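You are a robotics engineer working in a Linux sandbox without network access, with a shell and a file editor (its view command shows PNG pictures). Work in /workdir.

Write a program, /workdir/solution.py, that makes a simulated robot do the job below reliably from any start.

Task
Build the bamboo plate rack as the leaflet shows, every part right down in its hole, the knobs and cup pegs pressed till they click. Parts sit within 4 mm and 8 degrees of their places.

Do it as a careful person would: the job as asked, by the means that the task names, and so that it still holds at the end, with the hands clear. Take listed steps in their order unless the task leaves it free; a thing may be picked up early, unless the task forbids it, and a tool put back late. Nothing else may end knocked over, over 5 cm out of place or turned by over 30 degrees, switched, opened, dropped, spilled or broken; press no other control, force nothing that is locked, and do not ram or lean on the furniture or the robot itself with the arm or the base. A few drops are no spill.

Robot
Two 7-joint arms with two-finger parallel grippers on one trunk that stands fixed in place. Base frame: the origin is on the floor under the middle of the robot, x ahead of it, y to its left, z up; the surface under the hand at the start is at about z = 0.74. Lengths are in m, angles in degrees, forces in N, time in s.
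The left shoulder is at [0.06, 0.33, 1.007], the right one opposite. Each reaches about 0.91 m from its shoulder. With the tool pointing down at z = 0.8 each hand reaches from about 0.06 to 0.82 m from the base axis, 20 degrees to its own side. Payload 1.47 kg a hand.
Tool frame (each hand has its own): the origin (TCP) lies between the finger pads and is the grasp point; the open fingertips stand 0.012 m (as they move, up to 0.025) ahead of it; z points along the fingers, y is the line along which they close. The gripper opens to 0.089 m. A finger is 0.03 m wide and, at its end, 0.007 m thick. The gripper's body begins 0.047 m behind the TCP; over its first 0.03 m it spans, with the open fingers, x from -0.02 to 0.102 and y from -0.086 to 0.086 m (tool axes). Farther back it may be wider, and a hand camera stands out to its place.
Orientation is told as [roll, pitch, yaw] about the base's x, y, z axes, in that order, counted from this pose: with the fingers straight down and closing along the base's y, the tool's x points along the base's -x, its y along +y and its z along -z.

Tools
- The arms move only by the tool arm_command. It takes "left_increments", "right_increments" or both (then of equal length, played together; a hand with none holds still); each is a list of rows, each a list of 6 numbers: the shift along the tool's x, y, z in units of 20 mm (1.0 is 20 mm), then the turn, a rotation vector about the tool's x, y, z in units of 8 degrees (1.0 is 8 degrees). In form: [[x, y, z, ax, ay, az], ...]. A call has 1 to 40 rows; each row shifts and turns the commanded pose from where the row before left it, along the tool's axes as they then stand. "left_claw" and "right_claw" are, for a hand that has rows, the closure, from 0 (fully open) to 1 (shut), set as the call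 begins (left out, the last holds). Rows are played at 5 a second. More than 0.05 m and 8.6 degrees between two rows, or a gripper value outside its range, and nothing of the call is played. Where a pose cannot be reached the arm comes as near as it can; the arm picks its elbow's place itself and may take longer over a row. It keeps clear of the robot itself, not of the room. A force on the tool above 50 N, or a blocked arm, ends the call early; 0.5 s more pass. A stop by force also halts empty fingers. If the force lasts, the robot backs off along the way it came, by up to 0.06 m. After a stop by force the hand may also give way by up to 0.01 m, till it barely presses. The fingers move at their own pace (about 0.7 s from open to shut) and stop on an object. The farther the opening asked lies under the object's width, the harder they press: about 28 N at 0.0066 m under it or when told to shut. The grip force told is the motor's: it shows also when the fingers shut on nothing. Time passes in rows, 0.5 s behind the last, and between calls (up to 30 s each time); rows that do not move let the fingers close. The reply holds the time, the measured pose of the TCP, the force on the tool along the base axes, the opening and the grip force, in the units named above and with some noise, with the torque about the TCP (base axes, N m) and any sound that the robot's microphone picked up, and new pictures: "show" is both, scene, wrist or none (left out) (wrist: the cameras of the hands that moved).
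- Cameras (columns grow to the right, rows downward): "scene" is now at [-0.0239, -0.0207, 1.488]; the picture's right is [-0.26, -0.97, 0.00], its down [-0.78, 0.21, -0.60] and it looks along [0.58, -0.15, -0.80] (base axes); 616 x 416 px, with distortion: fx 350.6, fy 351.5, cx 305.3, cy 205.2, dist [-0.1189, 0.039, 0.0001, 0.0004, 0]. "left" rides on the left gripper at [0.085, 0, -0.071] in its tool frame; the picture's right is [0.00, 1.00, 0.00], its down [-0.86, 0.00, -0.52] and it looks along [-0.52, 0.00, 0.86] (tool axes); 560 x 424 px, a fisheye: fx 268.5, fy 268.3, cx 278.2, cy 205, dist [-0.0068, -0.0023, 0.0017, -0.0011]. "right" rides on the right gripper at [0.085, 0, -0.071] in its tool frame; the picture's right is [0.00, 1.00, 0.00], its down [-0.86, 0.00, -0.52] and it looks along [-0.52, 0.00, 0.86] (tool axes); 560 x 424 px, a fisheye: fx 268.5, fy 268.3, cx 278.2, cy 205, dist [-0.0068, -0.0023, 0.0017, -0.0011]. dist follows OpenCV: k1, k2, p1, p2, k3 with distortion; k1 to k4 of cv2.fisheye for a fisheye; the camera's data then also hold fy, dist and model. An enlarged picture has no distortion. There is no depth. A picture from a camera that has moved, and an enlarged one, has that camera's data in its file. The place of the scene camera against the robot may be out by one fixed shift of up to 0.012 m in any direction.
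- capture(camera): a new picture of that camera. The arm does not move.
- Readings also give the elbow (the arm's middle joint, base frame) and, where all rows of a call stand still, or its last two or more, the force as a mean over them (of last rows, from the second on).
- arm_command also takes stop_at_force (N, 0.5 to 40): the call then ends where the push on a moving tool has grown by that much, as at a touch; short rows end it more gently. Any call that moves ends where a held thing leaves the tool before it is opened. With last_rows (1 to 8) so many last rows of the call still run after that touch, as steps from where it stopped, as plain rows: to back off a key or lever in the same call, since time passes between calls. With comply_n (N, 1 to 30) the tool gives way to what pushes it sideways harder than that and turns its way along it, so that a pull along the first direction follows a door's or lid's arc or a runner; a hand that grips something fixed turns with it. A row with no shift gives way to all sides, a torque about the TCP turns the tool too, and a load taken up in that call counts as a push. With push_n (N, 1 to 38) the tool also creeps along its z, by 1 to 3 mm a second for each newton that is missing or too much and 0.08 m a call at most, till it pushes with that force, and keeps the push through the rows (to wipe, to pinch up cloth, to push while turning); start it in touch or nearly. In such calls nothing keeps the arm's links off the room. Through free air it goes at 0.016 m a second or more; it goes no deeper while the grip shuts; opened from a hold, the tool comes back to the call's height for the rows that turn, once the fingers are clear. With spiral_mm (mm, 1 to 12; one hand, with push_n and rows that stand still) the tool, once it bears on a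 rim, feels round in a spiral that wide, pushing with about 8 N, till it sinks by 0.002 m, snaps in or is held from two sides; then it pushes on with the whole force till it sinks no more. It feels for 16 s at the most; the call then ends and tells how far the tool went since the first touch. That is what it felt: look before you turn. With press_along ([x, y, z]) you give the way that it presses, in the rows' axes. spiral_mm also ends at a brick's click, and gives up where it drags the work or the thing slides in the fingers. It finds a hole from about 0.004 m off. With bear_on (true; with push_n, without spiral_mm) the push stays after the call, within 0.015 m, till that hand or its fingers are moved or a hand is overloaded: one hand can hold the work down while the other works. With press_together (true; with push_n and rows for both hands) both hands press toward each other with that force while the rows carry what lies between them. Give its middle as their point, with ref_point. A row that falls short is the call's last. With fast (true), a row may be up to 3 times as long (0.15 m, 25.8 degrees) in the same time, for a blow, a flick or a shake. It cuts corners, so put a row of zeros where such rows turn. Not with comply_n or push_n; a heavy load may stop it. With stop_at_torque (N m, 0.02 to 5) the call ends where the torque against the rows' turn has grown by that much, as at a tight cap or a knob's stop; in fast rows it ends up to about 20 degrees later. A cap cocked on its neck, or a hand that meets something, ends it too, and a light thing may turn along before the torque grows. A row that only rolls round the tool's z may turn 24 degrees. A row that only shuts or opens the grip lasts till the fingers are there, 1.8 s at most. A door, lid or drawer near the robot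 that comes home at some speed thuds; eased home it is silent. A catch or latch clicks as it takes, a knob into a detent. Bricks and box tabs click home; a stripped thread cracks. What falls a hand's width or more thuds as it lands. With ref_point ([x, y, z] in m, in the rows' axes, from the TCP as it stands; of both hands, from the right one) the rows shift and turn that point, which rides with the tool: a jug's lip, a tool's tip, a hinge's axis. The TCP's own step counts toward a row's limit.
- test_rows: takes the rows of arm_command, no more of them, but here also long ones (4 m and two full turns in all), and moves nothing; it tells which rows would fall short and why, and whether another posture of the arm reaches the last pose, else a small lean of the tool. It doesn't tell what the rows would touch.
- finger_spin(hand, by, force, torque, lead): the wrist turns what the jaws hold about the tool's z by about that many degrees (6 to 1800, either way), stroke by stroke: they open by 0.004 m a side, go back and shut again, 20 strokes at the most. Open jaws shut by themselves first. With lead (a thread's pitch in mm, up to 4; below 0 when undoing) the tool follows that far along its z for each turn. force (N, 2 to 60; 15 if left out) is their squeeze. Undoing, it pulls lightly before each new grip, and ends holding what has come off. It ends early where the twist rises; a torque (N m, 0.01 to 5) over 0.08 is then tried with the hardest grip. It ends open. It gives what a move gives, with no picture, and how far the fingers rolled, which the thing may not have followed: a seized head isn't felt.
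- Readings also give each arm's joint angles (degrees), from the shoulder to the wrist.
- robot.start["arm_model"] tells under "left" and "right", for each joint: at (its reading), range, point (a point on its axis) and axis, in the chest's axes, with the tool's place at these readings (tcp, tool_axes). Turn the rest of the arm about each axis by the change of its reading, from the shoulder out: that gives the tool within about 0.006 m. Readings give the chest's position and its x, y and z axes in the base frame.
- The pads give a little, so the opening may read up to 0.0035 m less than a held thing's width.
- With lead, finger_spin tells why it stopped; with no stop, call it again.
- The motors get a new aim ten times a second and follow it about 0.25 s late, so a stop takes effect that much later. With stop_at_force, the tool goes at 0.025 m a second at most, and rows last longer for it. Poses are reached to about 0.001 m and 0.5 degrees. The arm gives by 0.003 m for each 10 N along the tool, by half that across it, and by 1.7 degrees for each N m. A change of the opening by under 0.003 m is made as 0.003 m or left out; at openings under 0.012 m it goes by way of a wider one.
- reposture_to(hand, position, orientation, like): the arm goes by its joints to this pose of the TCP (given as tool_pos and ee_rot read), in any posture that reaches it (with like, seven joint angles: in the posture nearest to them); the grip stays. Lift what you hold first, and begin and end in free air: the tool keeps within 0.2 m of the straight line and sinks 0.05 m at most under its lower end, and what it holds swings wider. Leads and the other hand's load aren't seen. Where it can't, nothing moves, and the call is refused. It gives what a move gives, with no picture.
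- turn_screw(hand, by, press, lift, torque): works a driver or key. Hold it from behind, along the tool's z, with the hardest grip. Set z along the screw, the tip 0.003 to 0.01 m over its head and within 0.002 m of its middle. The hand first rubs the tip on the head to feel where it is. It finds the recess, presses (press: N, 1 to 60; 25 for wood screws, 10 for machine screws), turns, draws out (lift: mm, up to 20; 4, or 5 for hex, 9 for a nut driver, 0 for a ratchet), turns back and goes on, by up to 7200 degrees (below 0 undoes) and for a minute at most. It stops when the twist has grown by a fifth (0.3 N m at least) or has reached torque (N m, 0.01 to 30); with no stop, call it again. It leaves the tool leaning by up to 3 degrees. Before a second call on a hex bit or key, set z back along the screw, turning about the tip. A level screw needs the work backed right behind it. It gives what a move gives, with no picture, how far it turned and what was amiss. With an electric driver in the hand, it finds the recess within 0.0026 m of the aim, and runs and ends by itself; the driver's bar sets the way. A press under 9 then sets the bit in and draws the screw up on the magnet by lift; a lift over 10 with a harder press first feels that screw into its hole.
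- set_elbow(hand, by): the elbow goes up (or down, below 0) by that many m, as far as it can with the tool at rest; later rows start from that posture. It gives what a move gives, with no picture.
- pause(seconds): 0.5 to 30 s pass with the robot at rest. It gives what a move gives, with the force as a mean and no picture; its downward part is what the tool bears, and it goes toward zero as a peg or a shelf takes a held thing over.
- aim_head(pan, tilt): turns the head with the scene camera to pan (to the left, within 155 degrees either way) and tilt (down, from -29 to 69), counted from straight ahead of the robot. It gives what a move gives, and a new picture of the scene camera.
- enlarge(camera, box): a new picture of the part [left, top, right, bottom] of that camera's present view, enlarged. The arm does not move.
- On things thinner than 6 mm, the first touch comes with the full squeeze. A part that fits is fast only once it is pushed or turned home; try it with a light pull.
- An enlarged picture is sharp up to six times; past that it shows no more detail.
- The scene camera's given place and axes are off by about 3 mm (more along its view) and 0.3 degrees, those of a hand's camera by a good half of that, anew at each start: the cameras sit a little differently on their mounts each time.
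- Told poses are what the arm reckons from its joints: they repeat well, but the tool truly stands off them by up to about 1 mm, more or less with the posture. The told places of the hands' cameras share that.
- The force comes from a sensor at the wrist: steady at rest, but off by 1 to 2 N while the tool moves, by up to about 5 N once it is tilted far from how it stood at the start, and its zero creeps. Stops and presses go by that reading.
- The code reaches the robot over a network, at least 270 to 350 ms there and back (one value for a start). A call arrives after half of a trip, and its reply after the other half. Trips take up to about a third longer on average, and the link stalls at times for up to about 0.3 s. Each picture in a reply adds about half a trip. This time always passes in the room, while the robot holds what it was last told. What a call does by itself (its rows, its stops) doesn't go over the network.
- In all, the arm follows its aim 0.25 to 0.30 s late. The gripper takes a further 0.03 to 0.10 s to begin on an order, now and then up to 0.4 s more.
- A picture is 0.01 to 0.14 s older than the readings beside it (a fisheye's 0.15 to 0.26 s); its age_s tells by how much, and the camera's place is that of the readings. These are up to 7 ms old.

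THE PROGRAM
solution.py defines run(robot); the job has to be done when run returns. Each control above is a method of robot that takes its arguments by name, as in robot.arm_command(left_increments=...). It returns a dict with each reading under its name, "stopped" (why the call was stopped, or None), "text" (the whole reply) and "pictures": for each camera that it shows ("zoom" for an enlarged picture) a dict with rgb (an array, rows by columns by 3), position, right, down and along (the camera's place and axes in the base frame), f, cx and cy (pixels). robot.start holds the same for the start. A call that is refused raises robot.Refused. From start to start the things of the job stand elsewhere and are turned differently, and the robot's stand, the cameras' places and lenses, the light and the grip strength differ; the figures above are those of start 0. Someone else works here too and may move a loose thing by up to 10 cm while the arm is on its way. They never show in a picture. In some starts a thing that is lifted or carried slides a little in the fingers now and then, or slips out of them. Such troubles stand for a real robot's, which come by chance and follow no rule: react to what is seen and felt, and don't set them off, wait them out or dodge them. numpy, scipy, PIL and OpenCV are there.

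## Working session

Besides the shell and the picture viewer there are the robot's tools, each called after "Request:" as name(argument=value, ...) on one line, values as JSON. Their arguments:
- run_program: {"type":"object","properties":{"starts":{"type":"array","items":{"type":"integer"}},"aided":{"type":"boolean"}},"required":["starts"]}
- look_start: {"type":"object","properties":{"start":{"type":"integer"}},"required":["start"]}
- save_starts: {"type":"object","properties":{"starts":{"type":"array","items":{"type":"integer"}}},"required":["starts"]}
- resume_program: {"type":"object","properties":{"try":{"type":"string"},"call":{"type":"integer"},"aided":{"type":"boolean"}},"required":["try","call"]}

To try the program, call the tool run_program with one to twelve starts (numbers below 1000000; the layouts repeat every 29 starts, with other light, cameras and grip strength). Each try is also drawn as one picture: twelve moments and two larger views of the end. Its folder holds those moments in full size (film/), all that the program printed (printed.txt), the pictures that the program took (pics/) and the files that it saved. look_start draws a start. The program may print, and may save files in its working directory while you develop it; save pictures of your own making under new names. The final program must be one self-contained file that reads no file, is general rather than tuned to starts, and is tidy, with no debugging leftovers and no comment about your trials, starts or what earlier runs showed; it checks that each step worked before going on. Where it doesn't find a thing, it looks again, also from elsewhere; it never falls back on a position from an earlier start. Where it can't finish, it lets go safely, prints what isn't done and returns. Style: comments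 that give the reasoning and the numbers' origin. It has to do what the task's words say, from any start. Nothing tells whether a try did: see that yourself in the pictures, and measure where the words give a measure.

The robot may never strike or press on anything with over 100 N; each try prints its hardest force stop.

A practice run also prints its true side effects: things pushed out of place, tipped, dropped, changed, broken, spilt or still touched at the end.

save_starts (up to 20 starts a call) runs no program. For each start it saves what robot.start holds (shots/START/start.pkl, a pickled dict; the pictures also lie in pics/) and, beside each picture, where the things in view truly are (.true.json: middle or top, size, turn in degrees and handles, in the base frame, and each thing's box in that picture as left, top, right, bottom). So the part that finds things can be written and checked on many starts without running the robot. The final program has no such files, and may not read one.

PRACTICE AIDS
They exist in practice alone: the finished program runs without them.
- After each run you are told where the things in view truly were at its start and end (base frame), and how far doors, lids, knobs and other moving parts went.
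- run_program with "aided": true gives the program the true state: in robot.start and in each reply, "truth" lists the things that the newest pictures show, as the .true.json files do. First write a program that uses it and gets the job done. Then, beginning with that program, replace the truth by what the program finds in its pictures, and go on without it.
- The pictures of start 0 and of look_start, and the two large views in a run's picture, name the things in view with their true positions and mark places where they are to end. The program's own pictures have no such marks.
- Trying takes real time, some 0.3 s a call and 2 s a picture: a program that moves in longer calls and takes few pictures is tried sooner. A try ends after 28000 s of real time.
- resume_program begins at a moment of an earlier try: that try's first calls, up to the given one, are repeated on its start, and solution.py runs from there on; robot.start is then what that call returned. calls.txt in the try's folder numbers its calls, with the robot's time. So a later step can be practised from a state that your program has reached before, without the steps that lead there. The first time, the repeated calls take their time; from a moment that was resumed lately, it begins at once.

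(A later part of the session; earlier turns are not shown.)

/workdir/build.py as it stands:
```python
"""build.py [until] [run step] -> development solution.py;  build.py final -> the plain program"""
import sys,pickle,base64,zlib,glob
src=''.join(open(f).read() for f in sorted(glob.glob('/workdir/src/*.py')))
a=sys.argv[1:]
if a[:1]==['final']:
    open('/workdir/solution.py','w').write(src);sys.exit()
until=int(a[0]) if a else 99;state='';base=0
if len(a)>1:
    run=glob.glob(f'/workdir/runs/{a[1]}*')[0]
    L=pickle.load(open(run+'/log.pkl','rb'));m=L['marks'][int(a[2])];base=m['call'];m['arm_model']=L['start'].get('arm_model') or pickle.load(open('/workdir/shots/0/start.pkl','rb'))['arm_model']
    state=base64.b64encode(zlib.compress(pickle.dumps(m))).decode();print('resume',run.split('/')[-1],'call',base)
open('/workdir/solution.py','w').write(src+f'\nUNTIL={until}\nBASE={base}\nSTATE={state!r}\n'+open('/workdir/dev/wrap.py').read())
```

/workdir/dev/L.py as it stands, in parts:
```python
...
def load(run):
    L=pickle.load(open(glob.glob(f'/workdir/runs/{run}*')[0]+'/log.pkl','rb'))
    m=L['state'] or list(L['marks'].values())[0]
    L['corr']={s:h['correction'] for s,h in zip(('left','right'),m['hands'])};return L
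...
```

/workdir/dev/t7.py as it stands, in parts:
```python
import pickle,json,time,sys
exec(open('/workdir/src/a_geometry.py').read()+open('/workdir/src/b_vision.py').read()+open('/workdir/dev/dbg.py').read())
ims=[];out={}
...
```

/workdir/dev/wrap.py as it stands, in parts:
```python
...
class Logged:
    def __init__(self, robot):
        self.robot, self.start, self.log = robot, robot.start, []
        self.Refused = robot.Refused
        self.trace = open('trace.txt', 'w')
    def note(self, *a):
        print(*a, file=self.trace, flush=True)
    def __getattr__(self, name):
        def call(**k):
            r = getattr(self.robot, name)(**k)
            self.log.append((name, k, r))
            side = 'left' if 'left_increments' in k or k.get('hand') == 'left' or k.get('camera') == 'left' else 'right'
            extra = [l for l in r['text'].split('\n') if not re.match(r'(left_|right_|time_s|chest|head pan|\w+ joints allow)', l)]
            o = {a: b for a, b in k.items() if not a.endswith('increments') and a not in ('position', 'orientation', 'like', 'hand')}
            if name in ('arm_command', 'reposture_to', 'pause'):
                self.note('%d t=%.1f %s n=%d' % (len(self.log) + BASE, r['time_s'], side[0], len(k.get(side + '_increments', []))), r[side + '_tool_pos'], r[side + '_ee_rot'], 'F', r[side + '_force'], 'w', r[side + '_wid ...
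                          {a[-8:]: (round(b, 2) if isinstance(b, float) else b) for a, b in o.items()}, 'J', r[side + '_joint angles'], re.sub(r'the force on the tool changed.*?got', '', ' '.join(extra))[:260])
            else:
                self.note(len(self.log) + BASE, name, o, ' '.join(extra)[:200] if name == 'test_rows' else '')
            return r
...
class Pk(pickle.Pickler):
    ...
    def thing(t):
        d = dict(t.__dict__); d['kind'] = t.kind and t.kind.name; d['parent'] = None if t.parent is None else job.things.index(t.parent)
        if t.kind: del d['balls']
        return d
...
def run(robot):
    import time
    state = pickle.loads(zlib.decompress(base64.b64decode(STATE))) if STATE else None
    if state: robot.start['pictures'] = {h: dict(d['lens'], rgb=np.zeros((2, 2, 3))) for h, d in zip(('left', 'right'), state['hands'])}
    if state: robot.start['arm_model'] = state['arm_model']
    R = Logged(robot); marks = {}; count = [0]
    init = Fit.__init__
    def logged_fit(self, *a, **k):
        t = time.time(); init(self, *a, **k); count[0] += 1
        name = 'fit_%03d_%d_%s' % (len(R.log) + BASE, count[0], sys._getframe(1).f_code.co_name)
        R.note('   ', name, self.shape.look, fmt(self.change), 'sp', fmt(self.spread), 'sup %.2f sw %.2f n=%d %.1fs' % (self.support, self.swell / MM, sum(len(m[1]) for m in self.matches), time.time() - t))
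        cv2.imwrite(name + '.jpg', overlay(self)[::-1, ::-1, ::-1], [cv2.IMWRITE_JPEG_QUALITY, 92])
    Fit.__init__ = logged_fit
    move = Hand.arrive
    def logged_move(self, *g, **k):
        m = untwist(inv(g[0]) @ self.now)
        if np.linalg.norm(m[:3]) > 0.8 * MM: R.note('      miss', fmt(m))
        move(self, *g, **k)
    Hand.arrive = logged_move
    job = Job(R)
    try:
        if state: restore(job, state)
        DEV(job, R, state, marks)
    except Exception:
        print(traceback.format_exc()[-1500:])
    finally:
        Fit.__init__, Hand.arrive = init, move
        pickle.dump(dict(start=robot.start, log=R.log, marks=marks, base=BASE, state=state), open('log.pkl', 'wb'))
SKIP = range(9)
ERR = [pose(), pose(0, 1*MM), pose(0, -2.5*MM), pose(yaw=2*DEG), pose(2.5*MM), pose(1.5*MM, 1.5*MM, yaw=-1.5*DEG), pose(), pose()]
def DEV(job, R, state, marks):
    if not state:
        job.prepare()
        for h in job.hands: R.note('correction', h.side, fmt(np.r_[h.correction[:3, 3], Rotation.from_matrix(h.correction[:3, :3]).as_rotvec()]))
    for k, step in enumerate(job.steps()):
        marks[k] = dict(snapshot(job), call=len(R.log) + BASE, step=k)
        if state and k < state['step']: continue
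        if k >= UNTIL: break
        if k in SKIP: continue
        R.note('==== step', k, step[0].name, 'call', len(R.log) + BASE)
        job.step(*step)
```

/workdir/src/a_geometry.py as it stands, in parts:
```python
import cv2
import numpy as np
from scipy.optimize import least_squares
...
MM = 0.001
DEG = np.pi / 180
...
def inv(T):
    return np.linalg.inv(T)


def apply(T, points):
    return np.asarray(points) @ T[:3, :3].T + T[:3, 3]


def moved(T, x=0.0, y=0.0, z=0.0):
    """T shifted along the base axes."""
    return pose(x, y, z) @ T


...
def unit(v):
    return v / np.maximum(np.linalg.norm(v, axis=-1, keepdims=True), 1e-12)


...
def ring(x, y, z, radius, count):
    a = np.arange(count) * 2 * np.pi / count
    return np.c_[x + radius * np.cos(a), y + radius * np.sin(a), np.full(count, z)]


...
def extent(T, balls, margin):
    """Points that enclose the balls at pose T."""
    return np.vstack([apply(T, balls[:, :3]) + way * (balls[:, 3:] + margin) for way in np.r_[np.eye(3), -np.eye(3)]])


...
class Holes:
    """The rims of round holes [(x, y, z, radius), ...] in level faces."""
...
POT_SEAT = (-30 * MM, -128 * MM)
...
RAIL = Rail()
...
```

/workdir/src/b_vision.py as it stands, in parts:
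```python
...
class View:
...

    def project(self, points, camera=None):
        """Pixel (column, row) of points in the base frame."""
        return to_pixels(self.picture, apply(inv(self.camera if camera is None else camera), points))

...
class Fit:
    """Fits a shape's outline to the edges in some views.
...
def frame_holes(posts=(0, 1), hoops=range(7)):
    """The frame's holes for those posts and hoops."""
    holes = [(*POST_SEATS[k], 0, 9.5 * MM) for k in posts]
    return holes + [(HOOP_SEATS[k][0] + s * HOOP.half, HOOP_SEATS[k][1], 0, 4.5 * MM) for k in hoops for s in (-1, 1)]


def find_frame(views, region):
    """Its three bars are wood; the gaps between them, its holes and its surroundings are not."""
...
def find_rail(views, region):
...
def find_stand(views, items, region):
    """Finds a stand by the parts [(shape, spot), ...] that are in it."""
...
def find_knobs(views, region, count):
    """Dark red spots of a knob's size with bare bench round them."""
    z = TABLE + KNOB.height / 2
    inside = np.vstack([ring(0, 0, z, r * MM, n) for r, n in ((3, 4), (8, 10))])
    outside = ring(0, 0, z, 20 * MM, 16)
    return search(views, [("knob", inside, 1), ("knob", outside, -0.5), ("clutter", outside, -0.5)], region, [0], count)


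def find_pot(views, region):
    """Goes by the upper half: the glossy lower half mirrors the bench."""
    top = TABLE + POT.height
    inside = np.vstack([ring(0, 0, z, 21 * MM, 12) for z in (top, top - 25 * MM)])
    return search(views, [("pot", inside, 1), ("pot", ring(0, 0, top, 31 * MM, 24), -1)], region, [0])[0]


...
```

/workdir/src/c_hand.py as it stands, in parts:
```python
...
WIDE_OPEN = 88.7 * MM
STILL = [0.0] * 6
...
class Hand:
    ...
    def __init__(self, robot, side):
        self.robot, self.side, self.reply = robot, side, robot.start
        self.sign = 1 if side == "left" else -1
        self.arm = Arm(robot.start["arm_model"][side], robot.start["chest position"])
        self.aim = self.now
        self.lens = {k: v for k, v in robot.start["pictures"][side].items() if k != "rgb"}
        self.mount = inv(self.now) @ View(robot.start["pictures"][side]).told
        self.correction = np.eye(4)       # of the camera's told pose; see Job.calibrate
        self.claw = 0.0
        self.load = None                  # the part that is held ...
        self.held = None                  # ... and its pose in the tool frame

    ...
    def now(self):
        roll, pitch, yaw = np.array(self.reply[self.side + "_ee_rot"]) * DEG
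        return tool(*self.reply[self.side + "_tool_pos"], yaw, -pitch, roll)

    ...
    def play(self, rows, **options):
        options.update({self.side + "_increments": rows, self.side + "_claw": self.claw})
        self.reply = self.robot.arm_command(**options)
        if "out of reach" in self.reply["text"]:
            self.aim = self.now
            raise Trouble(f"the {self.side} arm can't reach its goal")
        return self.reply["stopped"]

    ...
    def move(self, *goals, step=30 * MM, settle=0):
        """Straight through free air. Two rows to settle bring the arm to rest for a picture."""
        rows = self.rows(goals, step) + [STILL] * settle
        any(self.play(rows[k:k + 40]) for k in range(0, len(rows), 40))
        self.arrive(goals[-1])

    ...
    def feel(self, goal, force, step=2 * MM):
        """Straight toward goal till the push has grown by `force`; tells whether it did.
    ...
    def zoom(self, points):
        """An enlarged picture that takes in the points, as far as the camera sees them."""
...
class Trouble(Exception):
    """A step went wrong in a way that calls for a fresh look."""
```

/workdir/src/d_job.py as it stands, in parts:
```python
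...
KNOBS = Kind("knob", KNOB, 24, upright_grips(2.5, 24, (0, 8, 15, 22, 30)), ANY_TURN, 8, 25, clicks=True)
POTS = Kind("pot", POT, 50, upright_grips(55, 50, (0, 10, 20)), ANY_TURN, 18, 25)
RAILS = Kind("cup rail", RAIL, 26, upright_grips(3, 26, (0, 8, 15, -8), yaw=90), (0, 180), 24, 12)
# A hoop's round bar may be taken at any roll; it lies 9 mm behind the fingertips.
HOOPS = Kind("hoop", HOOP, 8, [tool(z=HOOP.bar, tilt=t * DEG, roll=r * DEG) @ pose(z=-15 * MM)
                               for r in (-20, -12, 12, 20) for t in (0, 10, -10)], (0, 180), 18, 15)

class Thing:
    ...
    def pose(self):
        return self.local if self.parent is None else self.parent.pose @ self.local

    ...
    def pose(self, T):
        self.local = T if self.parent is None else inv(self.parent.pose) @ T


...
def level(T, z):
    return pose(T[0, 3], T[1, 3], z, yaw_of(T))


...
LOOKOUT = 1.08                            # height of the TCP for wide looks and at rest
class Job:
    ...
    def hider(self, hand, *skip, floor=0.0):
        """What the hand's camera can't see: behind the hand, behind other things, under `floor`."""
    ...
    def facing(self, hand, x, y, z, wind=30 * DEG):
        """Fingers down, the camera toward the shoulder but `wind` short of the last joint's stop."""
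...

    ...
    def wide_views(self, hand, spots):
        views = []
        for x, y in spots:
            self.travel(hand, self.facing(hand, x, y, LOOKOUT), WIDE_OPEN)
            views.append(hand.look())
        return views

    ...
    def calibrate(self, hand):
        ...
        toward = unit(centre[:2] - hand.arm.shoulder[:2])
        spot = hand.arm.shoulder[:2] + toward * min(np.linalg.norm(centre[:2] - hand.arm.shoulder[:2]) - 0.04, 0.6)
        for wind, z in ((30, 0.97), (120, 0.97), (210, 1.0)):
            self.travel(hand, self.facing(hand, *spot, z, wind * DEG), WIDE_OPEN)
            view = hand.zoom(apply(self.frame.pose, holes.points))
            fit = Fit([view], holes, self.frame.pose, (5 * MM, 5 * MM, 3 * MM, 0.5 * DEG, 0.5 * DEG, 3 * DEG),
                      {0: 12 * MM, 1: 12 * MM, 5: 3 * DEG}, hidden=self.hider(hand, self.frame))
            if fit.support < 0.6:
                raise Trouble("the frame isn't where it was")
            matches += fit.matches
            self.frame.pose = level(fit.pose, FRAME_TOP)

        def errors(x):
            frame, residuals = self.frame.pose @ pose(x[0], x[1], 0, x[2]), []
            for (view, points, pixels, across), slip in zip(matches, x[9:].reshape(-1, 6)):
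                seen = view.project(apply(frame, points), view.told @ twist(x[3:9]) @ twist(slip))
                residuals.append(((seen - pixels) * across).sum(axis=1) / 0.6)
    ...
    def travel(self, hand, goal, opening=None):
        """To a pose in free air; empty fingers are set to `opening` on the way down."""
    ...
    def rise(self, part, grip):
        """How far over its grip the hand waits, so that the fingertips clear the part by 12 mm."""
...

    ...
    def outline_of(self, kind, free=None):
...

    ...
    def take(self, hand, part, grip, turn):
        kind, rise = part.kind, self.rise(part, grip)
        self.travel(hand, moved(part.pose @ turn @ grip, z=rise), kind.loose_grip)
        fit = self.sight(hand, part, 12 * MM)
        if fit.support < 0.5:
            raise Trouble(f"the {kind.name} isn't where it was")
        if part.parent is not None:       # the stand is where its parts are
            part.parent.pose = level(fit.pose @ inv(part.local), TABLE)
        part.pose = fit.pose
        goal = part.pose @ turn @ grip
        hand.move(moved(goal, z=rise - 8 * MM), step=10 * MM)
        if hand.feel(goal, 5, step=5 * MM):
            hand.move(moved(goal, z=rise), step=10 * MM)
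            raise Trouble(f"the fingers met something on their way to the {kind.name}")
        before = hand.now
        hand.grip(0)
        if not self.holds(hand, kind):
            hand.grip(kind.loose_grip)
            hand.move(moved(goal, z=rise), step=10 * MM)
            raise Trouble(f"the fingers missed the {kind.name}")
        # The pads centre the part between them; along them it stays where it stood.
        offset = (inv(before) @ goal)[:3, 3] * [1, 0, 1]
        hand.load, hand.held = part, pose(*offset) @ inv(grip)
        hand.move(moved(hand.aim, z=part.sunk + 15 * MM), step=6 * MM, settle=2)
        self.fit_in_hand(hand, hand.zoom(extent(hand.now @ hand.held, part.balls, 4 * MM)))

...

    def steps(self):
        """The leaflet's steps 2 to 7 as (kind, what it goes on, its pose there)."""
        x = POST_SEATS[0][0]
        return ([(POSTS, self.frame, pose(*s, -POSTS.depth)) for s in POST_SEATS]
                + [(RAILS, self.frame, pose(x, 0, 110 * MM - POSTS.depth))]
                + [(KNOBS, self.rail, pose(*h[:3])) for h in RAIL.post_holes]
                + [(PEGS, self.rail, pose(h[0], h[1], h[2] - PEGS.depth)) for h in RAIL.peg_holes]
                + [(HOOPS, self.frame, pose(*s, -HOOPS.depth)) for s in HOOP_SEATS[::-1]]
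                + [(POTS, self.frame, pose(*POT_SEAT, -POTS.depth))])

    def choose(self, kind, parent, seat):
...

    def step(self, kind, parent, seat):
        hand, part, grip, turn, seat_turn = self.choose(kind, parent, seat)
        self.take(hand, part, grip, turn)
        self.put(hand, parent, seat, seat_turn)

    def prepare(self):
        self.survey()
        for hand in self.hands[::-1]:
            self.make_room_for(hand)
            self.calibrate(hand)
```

```bash
cd /workdir && cp -r src src_old2 && python3 - <<'E'
import re
p='src/c_hand.py';s=open(p).read()
s=s.replace('''        self.load = None                  # the part that is held ...
''','''        self.clicked = False              # whether a click was heard since this was last cleared
        self.load = None                  # the part that is held ...
''')
s=s.replace('''        self.reply = self.robot.arm_command(**options)
''','''        self.reply = self.robot.arm_command(**options)
        self.clicked |= "snap" in self.reply["text"]
''')
open(p,'w').write(s)
p='src/b_vision.py';s=open(p).read()
s=s.replace('''    def project(self, points, camera=None):''','''    def as_from(self, other):
        """This picture as if taken from the other's place: right for what the hand holds."""
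        view = copy.copy(self)
        view.told, view.camera = other.told, other.camera
        return view

    def project(self, points, camera=None):''')
open(p,'w').write(s)
p='src/a_geometry.py';s=open(p).read()
s=s.replace('import cv2\n','import copy\n\nimport cv2\n')
open(p,'w').write(s)
p='src/d_job.py';s=open(p).read()
s=s.replace("ANY_TURN, 18, 25)\nRAILS","ANY_TURN, 16, 25)\nRAILS").replace("(0, 180), 18, 15)","(0, 180), 16, 15)")
i=s.index("        hand.move(moved(hand.aim, z=part.sunk + 15 * MM), step=6 * MM, settle=2)")
j=s.index("    def steps(self):")
s=s[:i]+'''        hand.move(moved(hand.aim, z=part.sunk + 15 * MM), step=6 * MM)

    def holds(self, hand, kind):
        return kind.width - 4.5 * MM < hand.opening < kind.width + 3.5 * MM

    def fit_in_hand(self, hand, views):
        """Checks that the part sits as it was gripped; if it has slid, finds it anew."""
        part, T = hand.load, views[-1].told @ inv(hand.mount)
        views, axes = [view.as_from(views[-1]) for view in views], T @ pose(z=10 * MM)
        shape, hidden = self.outline_of(part.kind), self.hider(hand, part)
        fit = Fit(views, shape, T @ hand.held, [0.3 * MM] * 3 + [0.3 * DEG] * 3, axes=axes, hidden=hidden)
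        slid = Fit(views, shape, T @ hand.held, (2 * MM, 0.3 * MM, 2 * MM, 0.5 * DEG, 3 * DEG, 0.3 * DEG),
                   {0: 6 * MM, 2: 7 * MM, 4: 8 * DEG}, axes=axes, hidden=hidden)
        if slid.support > fit.support + 0.12:
            print(f"the {part.kind.name} has slid in the fingers")
            fit = slid
        hand.held = inv(T) @ fit.pose

    def aim_at_seat(self, hand, parent, seat, turn):
        """Looks from two heights at the part in the hand and at the holes round its seat."""
        part, kind, views = hand.load, hand.load.kind, []
        if kind is RAILS:
            area = apply(parent.pose, [[0.01, 0.08, 0], [0.01, -0.08, 0], [-0.07, 0, 0]])
        else:
            area = apply(parent.pose @ seat, ring(0, 0, kind.depth, 0.05, 8))
        for height in (20 * MM, 0):
            goal = moved(parent.pose @ seat @ turn @ inv(hand.held), z=kind.depth + kind.hover + height)
            if np.linalg.norm((goal - hand.aim)[:2, 3]) > 10 * MM:
                self.travel(hand, goal)
            else:
                hand.move(goal, step=10 * MM, settle=2)
            views.append(hand.zoom(np.vstack([area, extent(hand.now @ hand.held, part.balls, 6 * MM)])))
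        if not self.holds(hand, kind):
            raise Trouble(f"the {kind.name} has left the fingers")
        self.fit_in_hand(hand, views)
        holes = Holes(frame_holes() + [(*POT_SEAT, 0, 26 * MM)] if parent is self.frame else RAIL.post_holes + RAIL.peg_holes)
        fit = Fit(views[1:], holes, level(parent.pose, parent.pose[2, 3]), (3 * MM, 3 * MM, 0.4 * MM, 0.1 * DEG, 0.1 * DEG, 0.5 * DEG),
                  {0: 7 * MM, 1: 7 * MM}, axes=pose(*area.mean(axis=0)), hidden=self.hider(hand, parent, self.frame))
        if fit.support < 0.5:
            raise Trouble("the rack isn't where it was", self.frame)
        parent.pose = fit.pose

    def put(self, hand, parent, seat, turn):
        part, kind = hand.load, hand.load.kind

        def goal(height=0.0):
            return moved(parent.pose @ seat @ turn @ inv(hand.held), z=height)

        def gap():
            return hand.now[2, 3] - goal()[2, 3]

        for attempt in range(4):
            self.aim_at_seat(hand, parent, seat, turn)
            hand.clicked = False
            hand.move(goal(kind.depth + 8 * MM), step=6 * MM, settle=1)
            hand.feel(goal(-16 * MM), 9)
            print(f"{kind.name}: {gap() / MM:.1f} mm over its seat")
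            if gap() > kind.depth - 1.5 * MM and attempt:
                hand.play([STILL] * 2, push_n=10, spiral_mm=4, press_along=(-hand.aim[2, :3]).tolist())
                hand.aim = hand.now
                print(f"  spiral: {gap() / MM:.1f} mm over its seat")
            if kind.clicks and gap() < kind.depth - 1.0 * MM:
                for force in (17, 24):
                    if not hand.clicked:
                        hand.feel(moved(hand.aim, z=-36 * MM), force, step=MM)
                        print(f"  pressed {force}, {gap() / MM:.1f} mm over its seat", hand.clicked)
            if hand.clicked if kind.clicks else gap() < kind.depth / 2:
                break
            hand.move(moved(hand.aim, z=kind.depth + kind.hover - gap()), step=4 * MM)
        else:
            raise Trouble(f"the {kind.name} doesn't go in")
        rest = goal()
        part.parent, part.sunk, part.local, part.seated = parent, kind.depth, seat @ turn, True
        hand.load = None
        hand.grip(kind.width + 10 * MM)
        hand.move(moved(rest, z=self.rise(part, inv(hand.held))), step=12 * MM, settle=3)
        view = hand.zoom(extent(part.pose, part.balls, 5 * MM))
        fit = Fit([view], self.outline_of(kind), part.pose, (0.5 * MM, 0.5 * MM, 5 * MM, 1 * DEG, 1 * DEG, 0.3 * DEG), {2: 10 * MM},
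                  hidden=self.hider(hand, part, parent, self.frame, floor=part.pose[2, 3] + (kind.depth if kind not in (RAILS, KNOBS) else -0.01)))
        if fit.support < 0.6 or abs(fit.change[2]) > 2 * MM:
            print(f"  check: {fit.support:.2f} {fit.change[2] / MM:.1f}")

'''+s[j:]
s=s.replace('''raise Trouble(f"the {kind.name} isn't where it was")''','''raise Trouble(f"the {kind.name} isn't where it was", part.parent or part)''')
s=s.replace('''raise Trouble("the frame isn't where it was")''','''raise Trouble("the frame isn't where it was", self.frame)''')
i=s.index("    def step(self, kind, parent, seat):")
j=s.index("    def prepare(self):")
s=s[:i]+'''    def find_again(self, hand, thing):
        """Looks from two places for a thing that may have been moved by 10 cm."""
        x, y = thing.pose[:2, 3]
        away = unit(thing.pose[:2, 3] - hand.arm.shoulder[:2])
        reach = np.clip(np.linalg.norm(thing.pose[:2, 3] - hand.arm.shoulder[:2]) - 0.04, 0.3, 0.52)
        views = self.wide_views(hand, [hand.arm.shoulder[:2] + away * reach + [s * away[1], -s * away[0]] for s in (0.06, -0.06)])
        region = (x - 0.13, x + 0.13), (y - 0.13, y + 0.13)
        if thing is self.frame:
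            score, thing.pose = find_frame(views, region)
        elif thing.kind is RAILS:
            score, thing.pose = find_rail(views, region)
        elif thing.kind is POTS:
            score, thing.pose = find_pot(views, region)
        elif thing.kind is KNOBS:
            score, thing.pose = find_knobs(views, region, 1)[0]
        else:
            score, thing.pose = find_stand(views, [(t.kind.shape, t.local) for t in self.things if t.parent is thing], region)
        print(f"found again {score:.2f}, moved by", np.round((thing.pose[:2, 3] - [x, y]) / MM))

    def step(self, kind, parent, seat):
        hand = None
        for attempt in range(4):
            try:
                if hand is None or hand.load is None:
                    hand, part, grip, turn, seat_turn = self.choose(kind, parent, seat)
                    self.take(hand, part, grip, turn)
                self.put(hand, parent, seat, seat_turn)
                return
            except Trouble as trouble:
                print(trouble.args[0])
                if len(trouble.args) < 2:
                    raise
                self.find_again(hand, trouble.args[1])
        raise Trouble("no luck")

'''+s[j:]
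s=s.replace("            self.travel(hand, self.facing(hand, x, y, LOOKOUT), WIDE_OPEN)\n            views.append","            self.travel(hand, self.facing(hand, x, y, LOOKOUT), None if hand.load else WIDE_OPEN)\n            views.append")
open(p,'w').write(s)
p='dev/wrap.py';s=open(p).read()
s=s.replace("SKIP = range(9)","SKIP = ()")
s=re.sub(r"ERR = .*\n","",s)
s=s.replace('''        job.step(*step)''','''        job.step(*step)
    for h in job.hands: job.travel(h, job.rest(h), WIDE_OPEN)
    print('all done', R.log[-1][2]['time_s'])''')
# keep logs small: pictures as jpg
s=s.replace("            self.log.append((name, k, r))\n","            self.log.append((name, k, r)); self.held.append([None if h.load is None else (h.load.kind.name, h.held) for h in self.hands])\n")
s=s.replace("        self.Refused = robot.Refused\n","        self.Refused = robot.Refused; self.held = []; self.hands = []\n")
s=s.replace("    job = Job(R)\n","    job = Job(R); R.hands = job.hands\n")
s=s.replace("dict(start=robot.start, log=R.log,","dict(start=robot.start, log=R.log, held=R.held,")
s=s.replace("        print(traceback.format_exc()[-1500:])","        print(traceback.format_exc()[-500:]); R.note(traceback.format_exc())\n        if 'truth' in robot.start:\n            R.pause(seconds=2); R.capture(camera='left'); R.capture(camera='right'); R.capture(camera='scene')")
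open(p,'w').write(s)
E
grep -n "print(f\"\(frame\|leaflet\|rail\|stand\|knob\|pot\) " src/d_job.py | wc -l; sed -i -E '/print\(f"(frame|leaflet|rail|stand|knob|pot) \{score/d' src/d_job.py; python3 build.py; python3 -c "import ast;ast.parse(open('solution.py').read())"; du -sh runs runs/013_start1; df -h /workdir
```

```text
6
490M	runs
Filesystem      Size  Used Avail Use% Mounted on
/dev/vda        252G  1.9G   80G   3% /
```

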